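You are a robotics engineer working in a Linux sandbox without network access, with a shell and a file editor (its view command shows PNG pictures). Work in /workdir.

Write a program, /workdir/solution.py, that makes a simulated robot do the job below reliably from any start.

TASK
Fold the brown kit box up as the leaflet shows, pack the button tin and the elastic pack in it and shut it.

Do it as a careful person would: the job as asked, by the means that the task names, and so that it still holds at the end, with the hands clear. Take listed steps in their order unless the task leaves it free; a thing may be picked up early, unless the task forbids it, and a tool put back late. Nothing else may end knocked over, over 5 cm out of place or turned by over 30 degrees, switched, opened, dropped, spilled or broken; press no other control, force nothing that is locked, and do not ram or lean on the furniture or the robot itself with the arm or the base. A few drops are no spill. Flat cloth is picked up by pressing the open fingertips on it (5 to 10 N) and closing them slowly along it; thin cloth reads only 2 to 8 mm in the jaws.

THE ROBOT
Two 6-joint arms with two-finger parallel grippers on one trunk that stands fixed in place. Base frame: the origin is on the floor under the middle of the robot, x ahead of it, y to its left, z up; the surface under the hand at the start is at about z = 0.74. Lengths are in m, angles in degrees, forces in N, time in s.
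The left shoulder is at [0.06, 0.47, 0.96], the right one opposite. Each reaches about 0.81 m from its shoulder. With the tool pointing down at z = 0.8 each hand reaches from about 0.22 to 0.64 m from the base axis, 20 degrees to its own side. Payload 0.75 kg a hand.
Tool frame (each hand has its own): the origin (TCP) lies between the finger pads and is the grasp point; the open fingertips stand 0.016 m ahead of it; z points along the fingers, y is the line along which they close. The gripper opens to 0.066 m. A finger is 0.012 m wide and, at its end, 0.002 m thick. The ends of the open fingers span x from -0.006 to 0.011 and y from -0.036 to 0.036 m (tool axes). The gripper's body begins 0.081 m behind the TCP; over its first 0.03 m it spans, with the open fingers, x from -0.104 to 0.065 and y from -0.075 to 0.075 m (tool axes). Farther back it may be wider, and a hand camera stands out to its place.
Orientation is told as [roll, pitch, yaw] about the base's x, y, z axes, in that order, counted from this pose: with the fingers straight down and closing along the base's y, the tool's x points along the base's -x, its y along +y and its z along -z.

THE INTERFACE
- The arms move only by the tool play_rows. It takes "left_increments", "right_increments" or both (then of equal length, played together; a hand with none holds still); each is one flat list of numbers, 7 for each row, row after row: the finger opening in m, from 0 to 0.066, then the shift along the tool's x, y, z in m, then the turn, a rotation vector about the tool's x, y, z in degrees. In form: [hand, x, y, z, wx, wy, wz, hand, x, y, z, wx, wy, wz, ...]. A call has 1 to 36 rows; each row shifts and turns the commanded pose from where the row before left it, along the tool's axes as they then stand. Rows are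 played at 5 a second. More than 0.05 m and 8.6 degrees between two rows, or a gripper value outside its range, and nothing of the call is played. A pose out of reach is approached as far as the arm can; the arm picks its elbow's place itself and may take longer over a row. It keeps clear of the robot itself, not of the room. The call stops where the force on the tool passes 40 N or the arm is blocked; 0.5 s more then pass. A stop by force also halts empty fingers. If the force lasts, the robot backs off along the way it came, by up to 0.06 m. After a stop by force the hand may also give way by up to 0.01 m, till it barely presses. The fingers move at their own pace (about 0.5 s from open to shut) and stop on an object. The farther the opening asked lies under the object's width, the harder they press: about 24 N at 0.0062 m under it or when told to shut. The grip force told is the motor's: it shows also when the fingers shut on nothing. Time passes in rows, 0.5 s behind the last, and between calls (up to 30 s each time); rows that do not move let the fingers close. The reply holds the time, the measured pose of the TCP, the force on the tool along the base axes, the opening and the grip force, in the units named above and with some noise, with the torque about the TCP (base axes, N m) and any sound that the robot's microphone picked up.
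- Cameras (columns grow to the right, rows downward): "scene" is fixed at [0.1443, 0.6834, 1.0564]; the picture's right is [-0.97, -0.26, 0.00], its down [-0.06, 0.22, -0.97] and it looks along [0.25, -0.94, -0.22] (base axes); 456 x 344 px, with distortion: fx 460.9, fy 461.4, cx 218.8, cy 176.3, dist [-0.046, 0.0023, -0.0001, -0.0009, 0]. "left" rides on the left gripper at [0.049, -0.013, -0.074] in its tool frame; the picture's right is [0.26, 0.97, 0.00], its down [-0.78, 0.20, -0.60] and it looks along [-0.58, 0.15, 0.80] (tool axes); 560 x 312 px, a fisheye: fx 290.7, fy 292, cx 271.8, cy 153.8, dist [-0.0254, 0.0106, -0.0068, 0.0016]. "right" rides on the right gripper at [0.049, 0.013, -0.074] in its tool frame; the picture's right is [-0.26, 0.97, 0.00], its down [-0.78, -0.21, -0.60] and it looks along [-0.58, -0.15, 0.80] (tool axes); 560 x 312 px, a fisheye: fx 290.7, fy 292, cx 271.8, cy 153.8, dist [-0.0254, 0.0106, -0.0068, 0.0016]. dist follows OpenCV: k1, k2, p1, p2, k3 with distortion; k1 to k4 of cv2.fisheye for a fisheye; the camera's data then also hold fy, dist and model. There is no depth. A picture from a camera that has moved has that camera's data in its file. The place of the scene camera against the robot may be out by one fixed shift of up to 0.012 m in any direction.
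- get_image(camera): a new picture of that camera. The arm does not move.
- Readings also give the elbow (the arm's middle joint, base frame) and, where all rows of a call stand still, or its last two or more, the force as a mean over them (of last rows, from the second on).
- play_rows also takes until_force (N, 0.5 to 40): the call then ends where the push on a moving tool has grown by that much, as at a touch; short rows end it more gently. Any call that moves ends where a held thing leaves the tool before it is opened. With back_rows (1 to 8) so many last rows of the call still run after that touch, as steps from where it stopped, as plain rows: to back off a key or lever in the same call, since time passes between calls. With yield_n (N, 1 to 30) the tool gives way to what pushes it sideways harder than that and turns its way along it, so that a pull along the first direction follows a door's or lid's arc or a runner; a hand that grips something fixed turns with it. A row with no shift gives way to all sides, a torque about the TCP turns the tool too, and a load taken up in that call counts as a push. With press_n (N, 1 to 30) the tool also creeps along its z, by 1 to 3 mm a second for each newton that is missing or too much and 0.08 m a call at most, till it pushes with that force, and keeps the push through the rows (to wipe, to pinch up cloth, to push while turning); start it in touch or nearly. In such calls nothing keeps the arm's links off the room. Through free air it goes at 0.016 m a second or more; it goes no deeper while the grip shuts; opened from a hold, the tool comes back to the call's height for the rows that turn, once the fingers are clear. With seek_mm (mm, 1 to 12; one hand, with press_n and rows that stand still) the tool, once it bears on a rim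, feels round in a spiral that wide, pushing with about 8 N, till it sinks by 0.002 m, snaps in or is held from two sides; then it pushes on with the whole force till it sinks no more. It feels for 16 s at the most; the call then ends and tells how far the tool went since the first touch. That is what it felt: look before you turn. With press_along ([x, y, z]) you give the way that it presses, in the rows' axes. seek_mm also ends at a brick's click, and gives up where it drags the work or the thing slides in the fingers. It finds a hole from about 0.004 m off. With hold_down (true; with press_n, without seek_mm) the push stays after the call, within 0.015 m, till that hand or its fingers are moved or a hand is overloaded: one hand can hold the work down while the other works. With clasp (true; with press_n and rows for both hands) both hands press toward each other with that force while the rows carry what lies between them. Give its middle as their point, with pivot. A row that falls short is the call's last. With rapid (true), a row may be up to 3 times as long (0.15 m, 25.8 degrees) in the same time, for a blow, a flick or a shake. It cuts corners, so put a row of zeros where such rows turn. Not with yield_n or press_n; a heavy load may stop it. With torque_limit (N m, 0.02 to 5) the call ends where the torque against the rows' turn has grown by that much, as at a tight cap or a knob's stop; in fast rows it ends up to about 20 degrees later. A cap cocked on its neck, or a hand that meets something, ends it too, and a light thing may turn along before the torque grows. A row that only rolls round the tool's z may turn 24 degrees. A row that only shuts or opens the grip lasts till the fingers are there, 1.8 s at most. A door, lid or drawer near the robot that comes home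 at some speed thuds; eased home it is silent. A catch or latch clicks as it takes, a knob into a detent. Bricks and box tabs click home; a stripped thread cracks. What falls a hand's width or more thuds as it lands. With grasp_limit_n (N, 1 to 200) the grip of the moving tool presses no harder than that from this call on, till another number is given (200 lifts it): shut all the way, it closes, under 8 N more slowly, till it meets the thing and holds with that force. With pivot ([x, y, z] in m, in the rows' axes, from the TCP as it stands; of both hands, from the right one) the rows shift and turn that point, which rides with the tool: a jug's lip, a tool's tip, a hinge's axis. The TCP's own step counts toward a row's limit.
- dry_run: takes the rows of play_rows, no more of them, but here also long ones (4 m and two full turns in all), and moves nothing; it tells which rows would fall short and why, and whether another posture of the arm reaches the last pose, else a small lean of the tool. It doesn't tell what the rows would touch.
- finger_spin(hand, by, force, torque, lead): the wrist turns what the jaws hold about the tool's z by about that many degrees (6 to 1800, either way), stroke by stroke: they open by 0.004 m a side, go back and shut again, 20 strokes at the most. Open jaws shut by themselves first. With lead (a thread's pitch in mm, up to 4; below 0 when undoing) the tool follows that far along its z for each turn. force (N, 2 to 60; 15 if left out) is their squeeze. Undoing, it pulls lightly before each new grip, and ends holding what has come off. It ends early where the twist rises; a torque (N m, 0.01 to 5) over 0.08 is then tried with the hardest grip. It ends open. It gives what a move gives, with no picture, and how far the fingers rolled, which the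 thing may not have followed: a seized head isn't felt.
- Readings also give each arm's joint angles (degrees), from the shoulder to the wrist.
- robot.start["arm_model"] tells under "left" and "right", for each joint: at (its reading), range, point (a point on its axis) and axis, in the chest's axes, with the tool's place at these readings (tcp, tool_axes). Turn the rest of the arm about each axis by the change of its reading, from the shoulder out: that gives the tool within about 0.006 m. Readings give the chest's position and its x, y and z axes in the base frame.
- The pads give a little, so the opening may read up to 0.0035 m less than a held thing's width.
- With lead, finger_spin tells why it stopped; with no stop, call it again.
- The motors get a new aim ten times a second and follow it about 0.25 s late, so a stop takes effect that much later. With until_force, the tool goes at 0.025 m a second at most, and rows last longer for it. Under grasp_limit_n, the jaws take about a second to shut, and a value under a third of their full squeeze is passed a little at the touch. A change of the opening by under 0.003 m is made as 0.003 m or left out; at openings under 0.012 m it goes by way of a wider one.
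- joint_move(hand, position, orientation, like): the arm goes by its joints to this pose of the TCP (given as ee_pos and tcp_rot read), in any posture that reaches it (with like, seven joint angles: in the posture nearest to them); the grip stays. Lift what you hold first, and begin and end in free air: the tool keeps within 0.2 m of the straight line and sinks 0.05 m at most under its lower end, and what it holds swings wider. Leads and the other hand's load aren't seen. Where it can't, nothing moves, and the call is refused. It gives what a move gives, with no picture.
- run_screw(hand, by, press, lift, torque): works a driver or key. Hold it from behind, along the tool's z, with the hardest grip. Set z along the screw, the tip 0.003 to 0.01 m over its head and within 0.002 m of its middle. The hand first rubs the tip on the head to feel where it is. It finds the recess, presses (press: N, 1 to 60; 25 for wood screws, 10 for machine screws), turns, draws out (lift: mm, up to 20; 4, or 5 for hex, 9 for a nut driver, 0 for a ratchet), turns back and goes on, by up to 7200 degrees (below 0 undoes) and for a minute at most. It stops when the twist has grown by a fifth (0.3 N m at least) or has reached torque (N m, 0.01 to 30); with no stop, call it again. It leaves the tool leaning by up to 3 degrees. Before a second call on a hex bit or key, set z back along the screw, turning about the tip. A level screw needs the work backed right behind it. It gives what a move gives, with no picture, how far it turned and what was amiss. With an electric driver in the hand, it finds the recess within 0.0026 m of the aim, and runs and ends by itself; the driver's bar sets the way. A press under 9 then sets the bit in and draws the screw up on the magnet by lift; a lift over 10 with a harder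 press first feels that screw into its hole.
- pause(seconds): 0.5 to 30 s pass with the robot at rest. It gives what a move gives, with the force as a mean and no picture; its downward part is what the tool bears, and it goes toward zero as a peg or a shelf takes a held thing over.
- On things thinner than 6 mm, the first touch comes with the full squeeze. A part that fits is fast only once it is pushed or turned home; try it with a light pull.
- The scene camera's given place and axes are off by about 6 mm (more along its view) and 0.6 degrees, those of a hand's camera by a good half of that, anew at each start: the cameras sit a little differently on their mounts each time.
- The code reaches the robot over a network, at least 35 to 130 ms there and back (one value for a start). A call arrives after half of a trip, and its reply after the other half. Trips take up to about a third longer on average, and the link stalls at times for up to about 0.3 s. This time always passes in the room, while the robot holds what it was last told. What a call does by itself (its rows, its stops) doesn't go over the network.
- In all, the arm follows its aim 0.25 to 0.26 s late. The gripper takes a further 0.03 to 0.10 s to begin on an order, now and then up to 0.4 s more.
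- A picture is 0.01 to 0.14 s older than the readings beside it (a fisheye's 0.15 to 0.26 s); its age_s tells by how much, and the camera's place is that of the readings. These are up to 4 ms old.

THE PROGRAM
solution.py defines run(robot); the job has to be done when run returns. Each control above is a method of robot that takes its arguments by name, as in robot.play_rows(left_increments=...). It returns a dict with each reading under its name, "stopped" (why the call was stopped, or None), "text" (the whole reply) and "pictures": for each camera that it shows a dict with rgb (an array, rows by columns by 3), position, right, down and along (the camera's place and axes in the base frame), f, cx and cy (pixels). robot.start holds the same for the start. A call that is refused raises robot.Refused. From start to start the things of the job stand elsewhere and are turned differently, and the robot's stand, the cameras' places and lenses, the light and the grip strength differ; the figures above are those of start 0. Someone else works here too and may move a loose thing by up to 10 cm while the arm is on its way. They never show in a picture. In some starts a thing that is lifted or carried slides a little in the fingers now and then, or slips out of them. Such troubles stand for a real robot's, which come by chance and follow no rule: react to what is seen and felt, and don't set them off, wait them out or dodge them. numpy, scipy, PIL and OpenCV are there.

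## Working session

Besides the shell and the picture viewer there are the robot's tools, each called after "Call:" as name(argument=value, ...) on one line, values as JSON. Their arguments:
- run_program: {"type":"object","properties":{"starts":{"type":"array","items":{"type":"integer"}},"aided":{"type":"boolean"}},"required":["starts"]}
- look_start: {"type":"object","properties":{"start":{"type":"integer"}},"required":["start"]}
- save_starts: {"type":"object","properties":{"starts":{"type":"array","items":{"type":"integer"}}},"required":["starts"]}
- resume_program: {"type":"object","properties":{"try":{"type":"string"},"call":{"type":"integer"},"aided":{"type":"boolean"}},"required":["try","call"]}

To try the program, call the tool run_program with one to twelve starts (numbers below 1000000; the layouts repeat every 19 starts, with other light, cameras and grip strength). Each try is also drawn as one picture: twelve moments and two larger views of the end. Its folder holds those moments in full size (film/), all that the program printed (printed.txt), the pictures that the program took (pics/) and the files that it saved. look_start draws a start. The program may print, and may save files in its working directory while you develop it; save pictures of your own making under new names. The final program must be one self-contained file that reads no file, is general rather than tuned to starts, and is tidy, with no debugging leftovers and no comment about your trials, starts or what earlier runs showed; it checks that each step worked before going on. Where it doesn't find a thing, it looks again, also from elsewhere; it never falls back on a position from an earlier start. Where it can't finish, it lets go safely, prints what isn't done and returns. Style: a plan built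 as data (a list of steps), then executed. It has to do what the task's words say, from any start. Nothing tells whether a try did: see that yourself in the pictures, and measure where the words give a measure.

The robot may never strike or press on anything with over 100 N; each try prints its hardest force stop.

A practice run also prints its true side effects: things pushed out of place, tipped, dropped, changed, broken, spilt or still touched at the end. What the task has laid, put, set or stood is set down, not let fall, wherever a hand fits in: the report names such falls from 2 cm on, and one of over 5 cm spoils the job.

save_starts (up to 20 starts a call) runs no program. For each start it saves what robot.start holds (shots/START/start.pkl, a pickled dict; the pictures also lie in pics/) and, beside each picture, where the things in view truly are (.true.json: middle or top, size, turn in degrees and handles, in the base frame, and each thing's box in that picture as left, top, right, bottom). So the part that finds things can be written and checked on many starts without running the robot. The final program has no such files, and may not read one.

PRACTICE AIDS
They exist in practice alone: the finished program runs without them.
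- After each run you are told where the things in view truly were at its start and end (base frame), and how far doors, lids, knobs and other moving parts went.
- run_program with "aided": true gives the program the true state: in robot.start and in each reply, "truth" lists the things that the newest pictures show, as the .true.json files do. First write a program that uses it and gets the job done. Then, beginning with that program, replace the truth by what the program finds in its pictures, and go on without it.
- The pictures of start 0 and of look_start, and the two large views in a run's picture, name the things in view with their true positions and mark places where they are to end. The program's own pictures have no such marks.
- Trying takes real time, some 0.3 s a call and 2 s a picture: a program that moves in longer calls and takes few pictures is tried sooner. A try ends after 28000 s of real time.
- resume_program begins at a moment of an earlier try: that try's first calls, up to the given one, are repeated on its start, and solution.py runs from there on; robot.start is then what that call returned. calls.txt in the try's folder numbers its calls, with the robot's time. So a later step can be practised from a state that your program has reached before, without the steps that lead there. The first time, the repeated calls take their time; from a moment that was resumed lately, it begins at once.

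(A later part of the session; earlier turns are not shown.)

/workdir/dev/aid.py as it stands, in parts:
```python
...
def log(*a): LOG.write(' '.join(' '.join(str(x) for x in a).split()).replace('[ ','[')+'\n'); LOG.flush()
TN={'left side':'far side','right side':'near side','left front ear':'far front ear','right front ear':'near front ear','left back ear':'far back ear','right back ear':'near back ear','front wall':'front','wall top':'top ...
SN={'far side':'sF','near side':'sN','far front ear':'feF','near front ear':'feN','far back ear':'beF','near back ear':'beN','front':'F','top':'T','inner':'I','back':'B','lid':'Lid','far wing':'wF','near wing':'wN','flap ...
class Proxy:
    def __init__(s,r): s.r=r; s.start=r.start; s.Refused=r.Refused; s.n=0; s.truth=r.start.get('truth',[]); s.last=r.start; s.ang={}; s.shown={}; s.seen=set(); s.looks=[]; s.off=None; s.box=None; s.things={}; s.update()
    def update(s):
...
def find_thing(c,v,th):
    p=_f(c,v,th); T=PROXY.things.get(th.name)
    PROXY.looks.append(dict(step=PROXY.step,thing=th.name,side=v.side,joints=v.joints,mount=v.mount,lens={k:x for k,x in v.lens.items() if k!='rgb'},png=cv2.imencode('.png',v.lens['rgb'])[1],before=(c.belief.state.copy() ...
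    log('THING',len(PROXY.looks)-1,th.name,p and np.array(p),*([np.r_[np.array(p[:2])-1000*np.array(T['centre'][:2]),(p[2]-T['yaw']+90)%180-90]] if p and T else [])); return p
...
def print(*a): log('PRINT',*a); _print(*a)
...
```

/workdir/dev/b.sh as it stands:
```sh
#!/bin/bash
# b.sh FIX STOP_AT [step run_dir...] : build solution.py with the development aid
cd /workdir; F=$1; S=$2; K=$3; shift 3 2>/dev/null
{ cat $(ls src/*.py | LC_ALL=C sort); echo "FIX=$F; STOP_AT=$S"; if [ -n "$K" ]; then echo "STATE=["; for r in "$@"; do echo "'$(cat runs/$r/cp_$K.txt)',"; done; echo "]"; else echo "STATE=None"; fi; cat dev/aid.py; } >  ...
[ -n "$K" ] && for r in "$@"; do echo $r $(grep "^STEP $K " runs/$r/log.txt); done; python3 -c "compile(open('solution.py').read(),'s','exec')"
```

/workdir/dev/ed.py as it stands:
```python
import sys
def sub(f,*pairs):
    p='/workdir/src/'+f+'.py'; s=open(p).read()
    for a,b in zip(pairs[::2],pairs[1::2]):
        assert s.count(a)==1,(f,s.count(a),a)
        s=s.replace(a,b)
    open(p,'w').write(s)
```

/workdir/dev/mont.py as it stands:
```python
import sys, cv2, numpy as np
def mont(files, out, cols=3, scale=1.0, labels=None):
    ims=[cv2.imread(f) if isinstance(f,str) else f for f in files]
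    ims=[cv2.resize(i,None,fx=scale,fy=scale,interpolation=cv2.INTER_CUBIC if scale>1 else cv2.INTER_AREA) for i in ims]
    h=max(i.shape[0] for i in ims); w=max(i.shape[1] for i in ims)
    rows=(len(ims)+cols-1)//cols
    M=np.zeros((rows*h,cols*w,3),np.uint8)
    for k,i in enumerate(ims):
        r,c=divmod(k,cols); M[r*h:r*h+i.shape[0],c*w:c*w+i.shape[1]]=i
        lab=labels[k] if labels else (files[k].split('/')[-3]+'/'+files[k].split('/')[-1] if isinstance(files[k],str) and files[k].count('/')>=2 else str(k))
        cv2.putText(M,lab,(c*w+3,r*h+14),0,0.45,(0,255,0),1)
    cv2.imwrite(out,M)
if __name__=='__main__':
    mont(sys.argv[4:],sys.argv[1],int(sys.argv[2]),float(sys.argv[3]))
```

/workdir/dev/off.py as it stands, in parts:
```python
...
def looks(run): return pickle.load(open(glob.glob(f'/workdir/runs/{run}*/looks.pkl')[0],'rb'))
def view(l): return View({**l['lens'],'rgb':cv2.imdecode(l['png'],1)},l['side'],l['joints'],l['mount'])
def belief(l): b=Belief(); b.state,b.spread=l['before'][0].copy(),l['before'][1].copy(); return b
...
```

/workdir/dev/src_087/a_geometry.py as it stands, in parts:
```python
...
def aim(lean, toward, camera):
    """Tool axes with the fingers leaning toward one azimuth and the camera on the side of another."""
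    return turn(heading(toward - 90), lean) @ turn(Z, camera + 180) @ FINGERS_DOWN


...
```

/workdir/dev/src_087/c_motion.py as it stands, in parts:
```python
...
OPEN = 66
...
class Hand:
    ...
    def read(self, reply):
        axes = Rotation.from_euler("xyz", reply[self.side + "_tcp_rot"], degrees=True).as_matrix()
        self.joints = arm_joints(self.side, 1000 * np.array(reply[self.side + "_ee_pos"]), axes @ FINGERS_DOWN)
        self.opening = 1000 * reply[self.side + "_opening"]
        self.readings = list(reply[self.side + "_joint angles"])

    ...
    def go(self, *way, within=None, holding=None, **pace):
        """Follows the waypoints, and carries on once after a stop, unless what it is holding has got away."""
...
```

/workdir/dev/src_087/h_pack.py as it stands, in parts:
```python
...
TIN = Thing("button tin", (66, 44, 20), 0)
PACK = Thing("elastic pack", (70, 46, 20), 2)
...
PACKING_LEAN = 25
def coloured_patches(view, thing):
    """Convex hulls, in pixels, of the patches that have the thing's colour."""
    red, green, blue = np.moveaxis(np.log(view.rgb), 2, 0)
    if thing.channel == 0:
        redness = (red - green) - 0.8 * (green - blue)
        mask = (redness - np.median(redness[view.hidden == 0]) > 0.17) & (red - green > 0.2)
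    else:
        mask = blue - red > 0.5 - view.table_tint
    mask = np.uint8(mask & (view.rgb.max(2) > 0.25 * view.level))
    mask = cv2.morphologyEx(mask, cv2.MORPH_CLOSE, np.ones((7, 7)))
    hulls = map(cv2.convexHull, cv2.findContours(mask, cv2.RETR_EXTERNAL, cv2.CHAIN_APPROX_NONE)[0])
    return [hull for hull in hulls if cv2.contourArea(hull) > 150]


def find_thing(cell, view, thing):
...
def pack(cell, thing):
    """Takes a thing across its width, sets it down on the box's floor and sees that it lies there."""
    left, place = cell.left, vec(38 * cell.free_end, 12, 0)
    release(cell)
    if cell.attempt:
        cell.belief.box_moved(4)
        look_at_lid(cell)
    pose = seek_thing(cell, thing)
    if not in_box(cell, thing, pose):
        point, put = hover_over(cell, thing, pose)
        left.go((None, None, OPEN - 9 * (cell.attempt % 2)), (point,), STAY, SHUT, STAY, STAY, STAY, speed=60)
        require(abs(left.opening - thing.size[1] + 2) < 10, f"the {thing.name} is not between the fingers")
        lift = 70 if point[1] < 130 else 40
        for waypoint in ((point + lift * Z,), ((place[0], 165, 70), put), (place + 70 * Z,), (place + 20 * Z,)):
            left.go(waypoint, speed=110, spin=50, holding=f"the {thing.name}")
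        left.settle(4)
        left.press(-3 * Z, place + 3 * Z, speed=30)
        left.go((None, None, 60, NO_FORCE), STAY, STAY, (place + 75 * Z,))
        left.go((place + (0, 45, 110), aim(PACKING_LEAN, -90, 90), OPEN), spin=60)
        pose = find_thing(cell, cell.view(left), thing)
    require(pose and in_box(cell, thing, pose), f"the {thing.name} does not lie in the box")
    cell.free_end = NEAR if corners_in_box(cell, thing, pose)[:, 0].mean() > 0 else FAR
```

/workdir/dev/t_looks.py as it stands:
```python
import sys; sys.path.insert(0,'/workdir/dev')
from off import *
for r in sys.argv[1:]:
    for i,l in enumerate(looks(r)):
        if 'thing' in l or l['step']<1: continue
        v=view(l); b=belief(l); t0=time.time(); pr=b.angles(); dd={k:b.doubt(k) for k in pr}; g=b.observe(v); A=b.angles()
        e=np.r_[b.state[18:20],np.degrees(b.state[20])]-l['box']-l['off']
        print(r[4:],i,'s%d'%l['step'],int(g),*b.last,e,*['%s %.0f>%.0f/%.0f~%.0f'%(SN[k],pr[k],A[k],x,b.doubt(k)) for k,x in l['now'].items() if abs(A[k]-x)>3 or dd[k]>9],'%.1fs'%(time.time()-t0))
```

```bash
cd /workdir && cat src/b_sight2.py dev/aid.py
```

```text
class Belief:
    """One estimate, with its covariance, of both arms' offsets, the box's place and its hinge angles."""

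    def __init__(self):
        arm = np.r_[np.radians([0.7, 0.7, 0.7, 2.5, 2, 1.5]), 4, 4, 2]
        self.state = np.zeros(SLOTS)
        self.spread = np.diag(np.r_[arm, arm, np.zeros(SLOTS - BOX_SLOT)] ** 2)

    def arm(self, side):
        return arm_offsets(self.state, side)

    def box(self):
        return box_frame(self.state)

    def yaw(self):
        return np.degrees(self.state[BOX_SLOT + 2])

    def angles(self):
        return hinge_angles(self.state)

    def doubt(self, hinge):
        slot = HINGE_SLOT + HINGES.index(hinge)
        return np.degrees(np.sqrt(max(self.spread[slot, slot], 0)))

    def expect(self, hinge, angle, doubt):
        """A hinge has been worked and should now rest near this angle; None keeps the angle."""
        slot = HINGE_SLOT + HINGES.index(hinge)
        if angle is not None:
            self.state[slot] = np.radians(angle)
        self.spread[slot] = self.spread[:, slot] = 0
        self.spread[slot, slot] = np.radians(doubt) ** 2

    def box_moved(self, doubt, place=None, yaw=0):
        """The box may have slid by about so many millimetres, from where it was or from a new place."""
        box = np.arange(BOX_SLOT, HINGE_SLOT)
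        if place is not None:
            self.state[box] = place[0], place[1], np.radians(yaw)
        self.spread[box, box] += vec(doubt, doubt, doubt / 170) ** 2

    def box_carried(self, doubt, shift, turned=0):
        """The box has gone by this shift, in its own frame, and has turned by so much."""
        axes, origin = self.box()
        self.box_moved(doubt, origin + axes @ shift, self.yaw() + turned)

    def search(self, view, state, reach, sweep, steps):
        """The place of the box, on a grid round the state's, at which it covers the most card."""
        camera, corners, origin = view.camera(state), all_corners(state), box_frame(state)[1]
        shifts, best = np.linspace(-reach, reach, steps), (-np.inf, None)
        for yaw in np.radians(np.linspace(-sweep, sweep, 1 + 2 * (steps // 4))):
            turned = (corners - origin) @ rotation(Z * yaw).T + origin
            for x in shifts:
                for y in shifts:
                    merit = view.evidence(camera, turned + (x, y, 0)) - 0.2 * np.hypot(x, y)
                    best = max(best, (merit, (x, y, yaw)))
        state = state.copy()
        state[BOX_SLOT:HINGE_SLOT] += best[1]
        return state

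    def search_hinges(self, view, state):
        """The doubtful hinges at the angles that agree best with the picture: first together, then one by one."""
        doubts = np.array([self.doubt(hinge) for hinge in HINGES])

        def at(shares):
            return np.r_[state[:HINGE_SLOT], self.state[HINGE_SLOT:] + np.radians(doubts * shares)]

        def merit(shares):
            return view.agreement(at(shares)) - 5 * shares @ shares

        best, wide = np.zeros(len(HINGES)), doubts > 10
        if wide.sum() > 1:
            best = max(np.random.default_rng(0).normal(0, 1.3, (120 * wide.sum(), len(HINGES))) * wide, key=merit)
        for alone in np.eye(len(HINGES))[doubts > 4]:
            best = max((best * (1 - alone) + share * alone for share in np.linspace(-4, 4, 25)), key=merit)
        return at(best)

    def fit(self, view, state, reaches):
        """Draws the box's outline onto the picture's edges: state, covariance, and edges found and sought."""
        prior, state = np.r_[self.state, np.zeros(6)], np.r_[state, np.zeros(6)]
        spread = np.diag(np.r_[np.zeros(SLOTS), WOBBLE ** 2])
        spread[:SLOTS, :SLOTS] = self.spread
        for reach in reaches:
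            names, points, pixels, normals, on_card = view.outline(state)
            if len(points) < 20:
                return self.state, self.spread, 0, 1
            camera = view.camera(state)
            distance, found = view.rises(pixels, normals, on_card, reach)
            gradient = np.stack([((view.pixels(camera, points + 0.1 * e) - pixels) * normals).sum(1) / 0.1
                                 for e in (X, Y, Z)], 1)
            slope, start, miss = view.slopes(state, names, points, gradient), state, distance
            for scale in (max(0.6, reach / 2), max(0.6, reach / 4), max(0.6, reach / 5)):
                weight = found / (1 + (miss / scale) ** 2) / max(1.5, reach / 2) ** 2
                after = np.linalg.solve(np.eye(len(state)) + spread @ (slope.T * weight @ slope), spread)
                state = prior + after @ slope.T @ (weight * (distance + slope @ (start - prior)))
                miss = distance - slope @ (state - start)
        after = (after + after.T)[:SLOTS, :SLOTS] / 2
        return state[:SLOTS], after, int((found & (np.abs(miss) < 1.2)).sum()), len(points)

    def observe(self, view, least=0.55):
        """Takes a picture into the estimate, if at least this share of the outline is found in it."""
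        start = self.search_hinges(view, self.search(view, self.state, 16, 6, 9))
        tries = [self.fit(view, start, (14, 9, 6, 4, 3, 2.5)), self.fit(view, self.state, (18, 10, 6, 4, 3, 2.5))]
        state, spread, found, sought = max(tries, key=lambda result: 2 * result[2] - result[3])
        good = found >= 30 and found >= least * sought
        if good:
            self.state, self.spread = state, spread
        self.last = found, sought
        return good

    def find(self, view, reach, sweep):
        """Looks for the box far and wide, and takes it up where it is found."""
        before = self.state, self.spread.copy()
        self.state = self.search(view, self.state, reach, sweep, 21)
        self.box_moved(40)
        if not self.observe(view, 0.7):
            self.state, self.spread = before
            return False
        return True


# ---- development only
import pickle, sys, time, traceback
np.set_printoptions(precision=1, suppress=True, linewidth=200)
LOG=open('log.txt','w')
def log(*a): LOG.write(' '.join(' '.join(str(x) for x in a).split()).replace('[ ','[')+'\n'); LOG.flush()
TN={'left side':'far side','right side':'near side','left front ear':'far front ear','right front ear':'near front ear','left back ear':'far back ear','right back ear':'near back ear','front wall':'front','wall top':'top','inner wall':'inner','back wall':'back','lid':'lid','left lid wing':'far wing','right lid wing':'near wing','lid flap':'flap'}
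SN={'far side':'sF','near side':'sN','far front ear':'feF','near front ear':'feN','far back ear':'beF','near back ear':'beN','front':'F','top':'T','inner':'I','back':'B','lid':'Lid','far wing':'wF','near wing':'wN','flap':'Fl'}
class Proxy:
    def __init__(s,r): s.r=r; s.start=r.start; s.Refused=r.Refused; s.n=0; s.truth=r.start.get('truth',[]); s.last=r.start; s.ang={}; s.shown={}; s.seen=set(); s.looks=[]; s.off=None; s.box=None; s.things={}; s.update()
    def update(s):
        d={t['name']:t for t in s.truth}; s.now={TN[n[14:]]:t['now'] for n,t in d.items() if 'now' in t and n[14:] in TN}; s.things.update(d)
        if 'brown kit box' in d: b=d['brown kit box']; s.box=np.r_[1000*np.array(b['centre'][:2]),b['yaw']%360-180]; s.tilt=b.get('tilt',0)
        ld=d.get('brown kit box lid')
        if ld and 'back' not in s.now and s.box is not None:
            e=turn(Z,s.box[2]).T@(np.array(ld['centre'])-ld['pivot']); s.now['back']=(np.degrees(np.arctan2(e[2],-e[1]))+90)%360-90-s.now['lid']
        s.ang.update(s.now)
    def __getattr__(s,name):
        def call(**k):
            s.n+=1; r=getattr(s.r,name)(**k)
            if name=='dry_run':
                if 'short' in r['text']: log('SHORT',r['text'][:330])
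                return r
            s.last=r if 'clock' in r else s.last; s.truth=r.get('truth',[]); s.update()
            if r['stopped']: log('STOP',r['stopped'][:70])
            for l in r['text'].split('\n'):
                if l.startswith('heard'): log('HEARD',l[:80])
                elif not l.startswith(('left_','right_','chest','clock','truth')) and l.strip() and l[:25] not in s.seen: s.seen.add(l[:25]); log('TEXT',l[:160])
            return r
        return call
    def news(s):
        o=[]
        if s.box is not None and np.abs(s.box-s.shown.get('box',999)).max()>1.5: s.shown['box']=s.box; o.append('box %.0f %.0f %.0f'%tuple(s.box))
        if s.box is not None and s.tilt>1: o.append('tilt %.0f'%s.tilt)
        for k,v in s.ang.items():
            if abs(v-s.shown.get(k,0))>1.5: s.shown[k]=v; o.append('%s=%.0f'%(SN[k],v))
        for n in ('button tin','elastic pack'):
            if n in s.things:
                p=np.r_[1000*np.array(s.things[n]['centre']),s.things[n]['yaw'],s.things[n].get('tilt',0)]
                if np.abs(p-s.shown.get(n,999)).max()>2: s.shown[n]=p; o.append(n[:3]+str(p.round().astype(int)))
        return ' '.join(o)
def caller():
    for f in traceback.extract_stack()[:-2][::-1]:
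        if f.name not in('go','press','back_off','look','rise','wait','_go'): return '%s:%d'%(f.name[:12],f.lineno)
_g=Hand.go
def _go(h,*w,**k):
    _g(h,*w,**k); R=h.cell.robot; I=lambda x:np.round(x).astype(int)
    log(' ',caller(),h.side[0],I(h.tip()[0]),'e',I(h.tip()[0]-h.goal()[0]),'f',I(R.last[h.side+'_ft_force']),'g%.1f'%h.opening,R.news(),*(['FTI %.1f %.1f %.1f'%(R.ang['front'],R.ang['top'],R.ang['inner'])] if R.step in(13,14) and R.ang['inner']>80 else []))
    if SNAP and SNAP(h,R):
        R.k=getattr(R,'k',0)+1 if 'k' in R.__dict__ else 1
        for cam in ('scene','left'): cv2.imwrite('snap%d_%s.png'%(R.k,cam),R.get_image(camera=cam)['pictures'][cam]['rgb'][...,::-1])
SNAP=None
Hand.go=_go
_w=Cell.wait
def _wait(c,t): _w(c,t); log('  wait',c.robot.news())
Cell.wait=_wait
_o=Belief.observe
def _observe(b,v,*a):
    R=PROXY; before=b.state.copy(),b.spread.copy(); t0=time.time(); good=_o(b,v,*a)
    R.looks.append(dict(step=R.step,side=v.side,joints=v.joints,mount=v.mount,lens={k:x for k,x in v.lens.items() if k!='rgb'},png=cv2.imencode('.png',v.lens['rgb'])[1],before=before,after=b.state.copy(),good=good,box=R.box,ang=dict(R.ang),now=dict(R.now),off=R.off))
    if R.box is None: log('LOOK',v.side[0],good,b.last); return good
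    est=np.r_[b.state[18:20],np.degrees(b.state[20])]; e=est-R.box-(0 if R.off is None else R.off); A=b.angles()
    bad={k:A[k]-x for k,x in R.now.items() if abs(A[k]-x)>2.5}
    log('LOOK',len(R.looks)-1,v.side[0],'ok' if good else 'FAIL',*b.last,'err',e,*['%s %.0f/%.0f~%.0f'%(SN[k],A[k],R.now[k],b.doubt(k)) for k in bad])
    if FIX and R.off is not None:
        if not good or np.abs(e[:2]).max()>FIX or abs(e[2])>3:
            t=R.box+R.off; b.state=b.state.copy(); b.state[18:21]=t[0],t[1],np.radians(t[2]); log('FIXED box'); good=True
        for k,x in bad.items():
            if abs(x)>FIX: b.expect(k,R.now[k],3); log('FIXED',k)
    return good
Belief.observe=_observe
_f=find_thing
def find_thing(c,v,th):
    p=_f(c,v,th); T=PROXY.things.get(th.name)
    PROXY.looks.append(dict(step=PROXY.step,thing=th.name,side=v.side,joints=v.joints,mount=v.mount,lens={k:x for k,x in v.lens.items() if k!='rgb'},png=cv2.imencode('.png',v.lens['rgb'])[1],before=(c.belief.state.copy(),c.belief.spread.copy()),pose=p,true=T))
    log('THING',len(PROXY.looks)-1,th.name,p and np.array(p),*([np.r_[np.array(p[:2])-1000*np.array(T['centre'][:2]),(p[2]-T['yaw']+90)%180-90]] if p and T else [])); return p
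_co=carry_out
def carry_out(cell,step):
    R=cell.robot; k=PLAN_ALL.index(step); R.step=k
    if k==STOP_AT: raise SystemExit
    if k==1 and R.off is None and R.box is not None: R.off=np.r_[cell.belief.state[18:20],np.degrees(cell.belief.state[20])]-R.box; log('off',R.off,'L',np.degrees(cell.belief.state[:6]),'R',np.degrees(cell.belief.state[9:15]))
    H=lambda h:{**{a:x for a,x in h.__dict__.items() if a not in('cell','order')},'order':dict(h.order.__dict__)}
    open('cp_%d.txt'%k,'w').write(pickle.dumps(dict(k=k,clock=R.last['clock'],n=R.n,off=R.off,ang=R.ang,state=cell.belief.state,spread=cell.belief.spread,L=H(cell.left),R=H(cell.right),holding=cell.holding and cell.holding.__name__,more={a:x for a,x in cell.__dict__.items() if a not in('robot','belief','left','right','hands','holding','just_looked')})).hex())
    log('STEP',k,step.title,'call',R.n,'t %.0f'%R.last['clock'])
    if ONCE: step=replace(step,tries=1)
    return _co(cell,step)
import os; ONCE=False
PLAN_ALL=list(PLAN); _run=run; _print=print; _init=Cell.__init__
def print(*a): log('PRINT',*a); _print(*a)
def _resume(c,robot):
    d=pickle.loads(bytes.fromhex(STATE)); c.robot=robot; c.belief=Belief(); c.belief.state,c.belief.spread=d['state'],d['spread']; robot.n=d['n']; robot.off=d['off']; robot.ang={**d['ang'],**robot.ang}
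    c.left,c.right=c.hands=[Hand.__new__(Hand),Hand.__new__(Hand)]; c.__dict__.update(d['more']); c.holding=d['holding'] and globals()[d['holding']]; c.just_looked=None
    for h,k in zip(c.hands,'LR'): h.__dict__.update(d[k]); h.cell=c; h.order=Order(**d[k]['order'])
def run(robot):
    global PROXY,STATE
    if STATE: STATE=min(STATE,key=lambda h:(lambda d:abs(d['L']['readings'][0]-robot.start['left_joint angles'][0])+np.abs(np.subtract(d['R']['readings'],robot.start['right_joint angles'])).sum()+np.abs(np.subtract(d['L']['readings'],robot.start['left_joint angles'])).sum())(pickle.loads(bytes.fromhex(h))))
    PROXY=Proxy(robot); PROXY.step=0
    if STATE: Cell.__init__=_resume; PLAN[:]=PLAN_ALL[pickle.loads(bytes.fromhex(STATE))['k']:]
    try: _run(PROXY)
    except SystemExit: pass
    except BaseException: log('CRASH',traceback.format_exc()[-700:]); _print('CRASH')
    log('END t %.0f'%PROXY.last['clock'],*['%s=%.0f'%(SN[k],v) for k,v in PROXY.ang.items()]); pickle.dump(PROXY.looks,open('looks.pkl','wb'))
```

View /workdir/runs/087_start118/pics/636_left.png

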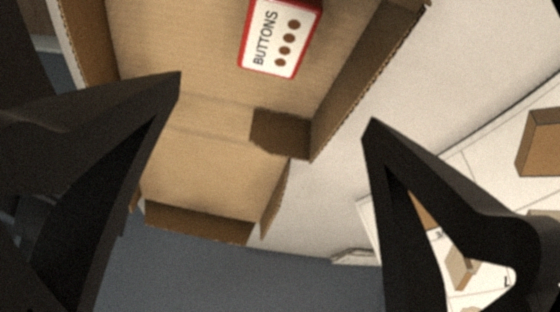

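```bash
cd /workdir && cat > dev/t_thing.py <<'E'
import sys,pickle,glob
src=''.join(open(f).read() for f in sorted(glob.glob('/workdir/src/*.py')))
exec(src)
print([l for l in open('/workdir/dev/t_looks.py').read().split('\n')][:14])
E
python3 dev/t_thing.py; sed -n 1,70p src/b_sight.py
```

```text
["import sys; sys.path.insert(0,'/workdir/dev')", 'from off import *', 'for r in sys.argv[1:]:', '    for i,l in enumerate(looks(r)):', "        if 'thing' in l or l['step']<1: continue", '        v=view(l); b=belief(l); t0=time.time(); pr=b.angles(); dd={k:b.doubt(k) for k in pr}; g=b.observe(v); A=b.angles()', "        e=np.r_[b.state[18:20],np.degrees(b.state[20])]-l['box']-l['off']", "        print(r[4:],i,'s%d'%l['step'],int(g),*b.last,e,*['%s %.0f>%.0f/%.0f~%.0f'%(SN[k],pr[k],A[k],x,b.doubt(k)) for k,x in l['now'].items() if abs(A[k]-x)>3 or dd[k]>9],'%.1fs'%(time.time()-t0))", '']


# ------------------------------------------------------------------------------ seeing the box

HINGES = [name for name in PANELS if name != "floor"]
ARM_SLOT = {"left": 0, "right": 9}
BOX_SLOT, HINGE_SLOT = 18, 21
SLOTS = HINGE_SLOT + len(HINGES)
WOBBLE = np.r_[[1.2] * 3, [0.005] * 3]           # what is left of the camera's error in any one picture
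CARD_REDDER = 0.36                               # log(red / blue) of the card, less that of the table


def outline_points(outline, spacing, shortest, start):
    """Points along an outline, and the outward normals there."""
    points, normals = [], []
    for a, b in zip(np.array(outline, float), np.roll(outline, -1, 0)):
        length = np.linalg.norm(b - a)
        count = max(1, int(length / spacing)) if length >= shortest else 0
        points += [a + (k + start) / count * (b - a) for k in range(count)]
        normals += [vec(b[1] - a[1], a[0] - b[0]) / length] * count
    return np.pad(points, ((0, 0), (0, 1))), np.pad(normals, ((0, 0), (0, 1)))


def carried_by(name):
    """The hinges that move a panel."""
    return [] if name == "floor" else [name] + carried_by(PANELS[name][0])


def blank_map():
    """Which panel lies at each millimetre of the flat blank."""
    image = np.full((600, 400), -1, np.int16)
    for index, panel in enumerate(PANELS.values()):
        cv2.fillPoly(image, [np.int32(np.round(np.array(panel[3]) + (200, 360)))], index)
    return image


CORNERS = {name: outline_points(panel[3], 45, 0, 0)[0] + Z * CARD / 2 for name, panel in PANELS.items()}
EDGES = {name: outline_points(panel[3], 5, 6, 0.5) for name, panel in PANELS.items()}
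BLANK = blank_map()


def arm_offsets(state, side):
    return state[ARM_SLOT[side]:ARM_SLOT[side] + 6], state[ARM_SLOT[side] + 6:ARM_SLOT[side] + 9]


def box_frame(state):
    return rotation(Z * state[BOX_SLOT + 2]), vec(state[BOX_SLOT], state[BOX_SLOT + 1], TABLE)


def hinge_angles(state):
    return dict(zip(HINGES, np.degrees(state[HINGE_SLOT:SLOTS])))


def panel_frames(state):
    """Every panel's axes and shift in the base frame."""
    box_axes, origin = box_frame(state)
    angles = hinge_angles(state)
    frames = {name: panel_frame(name, angles) for name in PANELS}
    return {name: (box_axes @ axes, box_axes @ shift + origin) for name, (axes, shift) in frames.items()}


def all_corners(state):
    return np.concatenate([CORNERS[name] @ axes.T + shift for name, (axes, shift) in panel_frames(state).items()])


def first_hit(frames, eye, points):
    """For the rays to these points: how far behind each the first panel lies, and how much it faces up."""
    nearest, upward = np.full(len(points), np.inf), np.zeros(len(points))
    for index, (axes, shift) in enumerate(frames.values()):
        start, rays = (eye - shift) @ axes, (points - eye) @ axes
```

```bash
cd /workdir && cat dev/off.py | head -30; cat > dev/t_thing.py <<'E'
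import sys; sys.path.insert(0,'/workdir/dev')
from off import *
l=looks(sys.argv[1])[int(sys.argv[2])]; v=view(l); th=TIN if l['thing']==TIN.name else PACK
img=cv2.imdecode(l['png'],1)[...,::-1].copy()
hs=coloured_patches(v,th); print([cv2.contourArea(h) for h in hs])
cv2.polylines(img,hs,True,(0,255,0),1); img[v.hidden>0]//=2
red, green, blue = np.moveaxis(np.log(v.rgb), 2, 0)
redness = (red - green) - 0.8 * (green - blue)
m=(redness - np.median(redness[v.hidden == 0]) > 0.17) & (red - green > 0.2)
m2=np.dstack([m*255,(v.rgb.max(2) > 0.25 * v.level)*m*255,m*0]).astype(np.uint8)
cv2.imwrite('/workdir/dev/o.png',np.vstack([img,m2]))
E
python3 dev/t_thing.py 087_start118 29
```

```text
import pickle,glob,sys,time
sys.path.insert(0,'/workdir/dev')
exec(compile(''.join(open(f).read() for f in sorted(glob.glob('/workdir/src/*.py'))),'src','exec'))
from mont import mont
np.set_printoptions(precision=1,suppress=True,linewidth=200)
SN={'far side':'sF','near side':'sN','far front ear':'feF','near front ear':'feN','far back ear':'beF','near back ear':'beN','front':'F','top':'T','inner':'I','back':'B','lid':'Lid','far wing':'wF','near wing':'wN','flap':'Fl'}
def looks(run): return pickle.load(open(glob.glob(f'/workdir/runs/{run}*/looks.pkl')[0],'rb'))
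def view(l): return View({**l['lens'],'rgb':cv2.imdecode(l['png'],1)},l['side'],l['joints'],l['mount'])
def belief(l): b=Belief(); b.state,b.spread=l['before'][0].copy(),l['before'][1].copy(); return b
def draw(l,state=None,k=1):
    v=view(l); im=cv2.resize(v.lens['rgb'][...,::-1],None,fx=k,fy=k,interpolation=cv2.INTER_CUBIC)
    if state is not None:
        o=v.outline(state); px=o[2]
        for i,p in enumerate(px): cv2.circle(im,tuple(np.int32((p+.5)*k*4-2)),3,(0,255,0) if len(o)<5 or not o[4][i] else (255,0,0),-1,cv2.LINE_AA,2)
    return im
if __name__=='__main__':
    L=looks(sys.argv[1]); ids=list(map(int,sys.argv[3:])); mont([draw(L[i],L[i].get('after') if sys.argv[2]=='1' else None) for i in ids],'/workdir/v/a.png',3,1,[str(i) for i in ids])
[3069.0, 703.5]
```

View /workdir/dev/o.png

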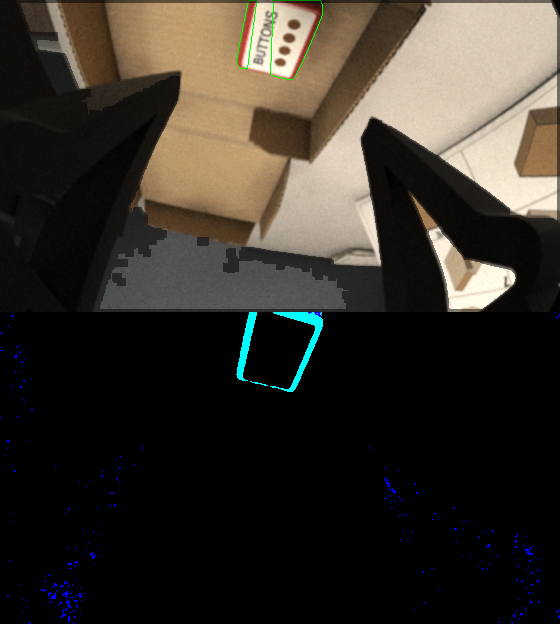

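```bash
cd /workdir && python3 - <<'E'
import sys; sys.path.insert(0,'dev')
from ed import sub
sub('src/h_pack.py','''    mask = cv2.morphologyEx(mask, cv2.MORPH_CLOSE, np.ones((7, 7)))
    hulls = map(cv2.convexHull, cv2.findContours(mask, cv2.RETR_EXTERNAL, cv2.CHAIN_APPROX_NONE)[0])
    return [hull for hull in hulls if cv2.contourArea(hull) > 150]
''','''    mask = cv2.morphologyEx(mask, cv2.MORPH_CLOSE, np.ones((7, 7)))
    hulls = map(cv2.convexHull, cv2.findContours(mask, cv2.RETR_EXTERNAL, cv2.CHAIN_APPROX_NONE)[0])
    hulls = sorted((hull for hull in hulls if cv2.contourArea(hull) > 150), key=cv2.contourArea)[-5:]
    return hulls + [cv2.convexHull(np.vstack(pair)) for pair in combinations(hulls, 2)]
''','"""Convex hulls, in pixels, of the patches that have the thing\'s colour."""','"""Convex hulls, in pixels, of the patches that have the thing\'s colour, singly and in pairs."""',
'''        left.go((place + (0, 45, 110), aim(PACKING_LEAN, -90, 90), OPEN), spin=60)''','''        left.go((place + (0, 56, 115), aim(PACKING_LEAN - 5, -90, 90), OPEN), spin=60)''')
E
sed -n 1,30p src/a_geometry.py
```

```text
"""Folds the kit box, packs the button tin and the elastic pack into it and shuts it.

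Lengths are in mm and angles in degrees; only joint angles and rotation vectors are in radians.
The box frame (u, v, w) stands on the table under the middle of the box's floor: v points to
the front wall, u along it, away from the robot, and w up.
"""
from contextlib import suppress
from dataclasses import dataclass, replace

import cv2
import numpy as np
from scipy.spatial.transform import Rotation

# ------------------------------------------------------------------------------ rotations

X, Y, Z = np.eye(3)
FINGERS_DOWN = np.diag([-1.0, 1.0, -1.0])


class Trouble(Exception):
    """A step did not come out as it should."""


def vec(*numbers):
    return np.array(numbers, float)


def rotation(vector):
    return cv2.Rodrigues(np.asarray(vector, float))[0]
Traceback (most recent call last):
  File "<stdin>", line 3, in <module>
  File "/workdir/dev/ed.py", line 3, in sub
    p='/workdir/src/'+f+'.py'; s=open(p).read()
                                 ~~~~^^^
FileNotFoundError: [Errno 2] No such file or directory: '/workdir/src/src/h_pack.py.py'
```

```bash
cd /workdir && python3 - <<'E'
import sys; sys.path.insert(0,'dev')
from ed import sub
sub('h_pack','''    return [hull for hull in hulls if cv2.contourArea(hull) > 150]
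''','''    hulls = sorted((hull for hull in hulls if cv2.contourArea(hull) > 150), key=cv2.contourArea)[-4:]
    return hulls + [cv2.convexHull(np.vstack(pair)) for pair in combinations(hulls, 2)]
''','"""Convex hulls, in pixels, of the patches that have the thing\'s colour."""','"""Convex hulls, in pixels, of the patches that have the thing\'s colour, singly and in pairs."""',
'''        left.go((place + (0, 45, 110), aim(PACKING_LEAN, -90, 90), OPEN), spin=60)''','''        left.go((place + (0, 56, 115), aim(PACKING_LEAN - 5, -90, 90), OPEN), spin=60)''')
sub('a_geometry','from dataclasses import dataclass, replace\n','from dataclasses import dataclass, replace\nfrom itertools import combinations\n')
E
cat > dev/t_thing.py <<'E'
import sys; sys.path.insert(0,'/workdir/dev')
from off import *
class C: pass
for r in sys.argv[1:]:
  for i,l in enumerate(looks(r)):
    if 'thing' not in l: continue
    v=view(l); th=TIN if l['thing']==TIN.name else PACK; c=C(); c.belief=belief(l); t0=time.time()
    p=find_thing(c,v,th)
    if (p is None)!=(l['pose'] is None) or p and np.abs(np.subtract(p,l['pose'])).max()>1 or time.time()-t0>2: print(r,i,th.name,p,l['pose'],'%.1f'%(time.time()-t0))
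E
python3 dev/t_thing.py $(ls runs | grep -E '^08[67]_'); dev/b.sh 0 99
```

```text
087_start118 29 button tin (np.float64(378.32696533203125), np.float64(-96.93022155761719), np.float64(91.0)) None 0.1
```

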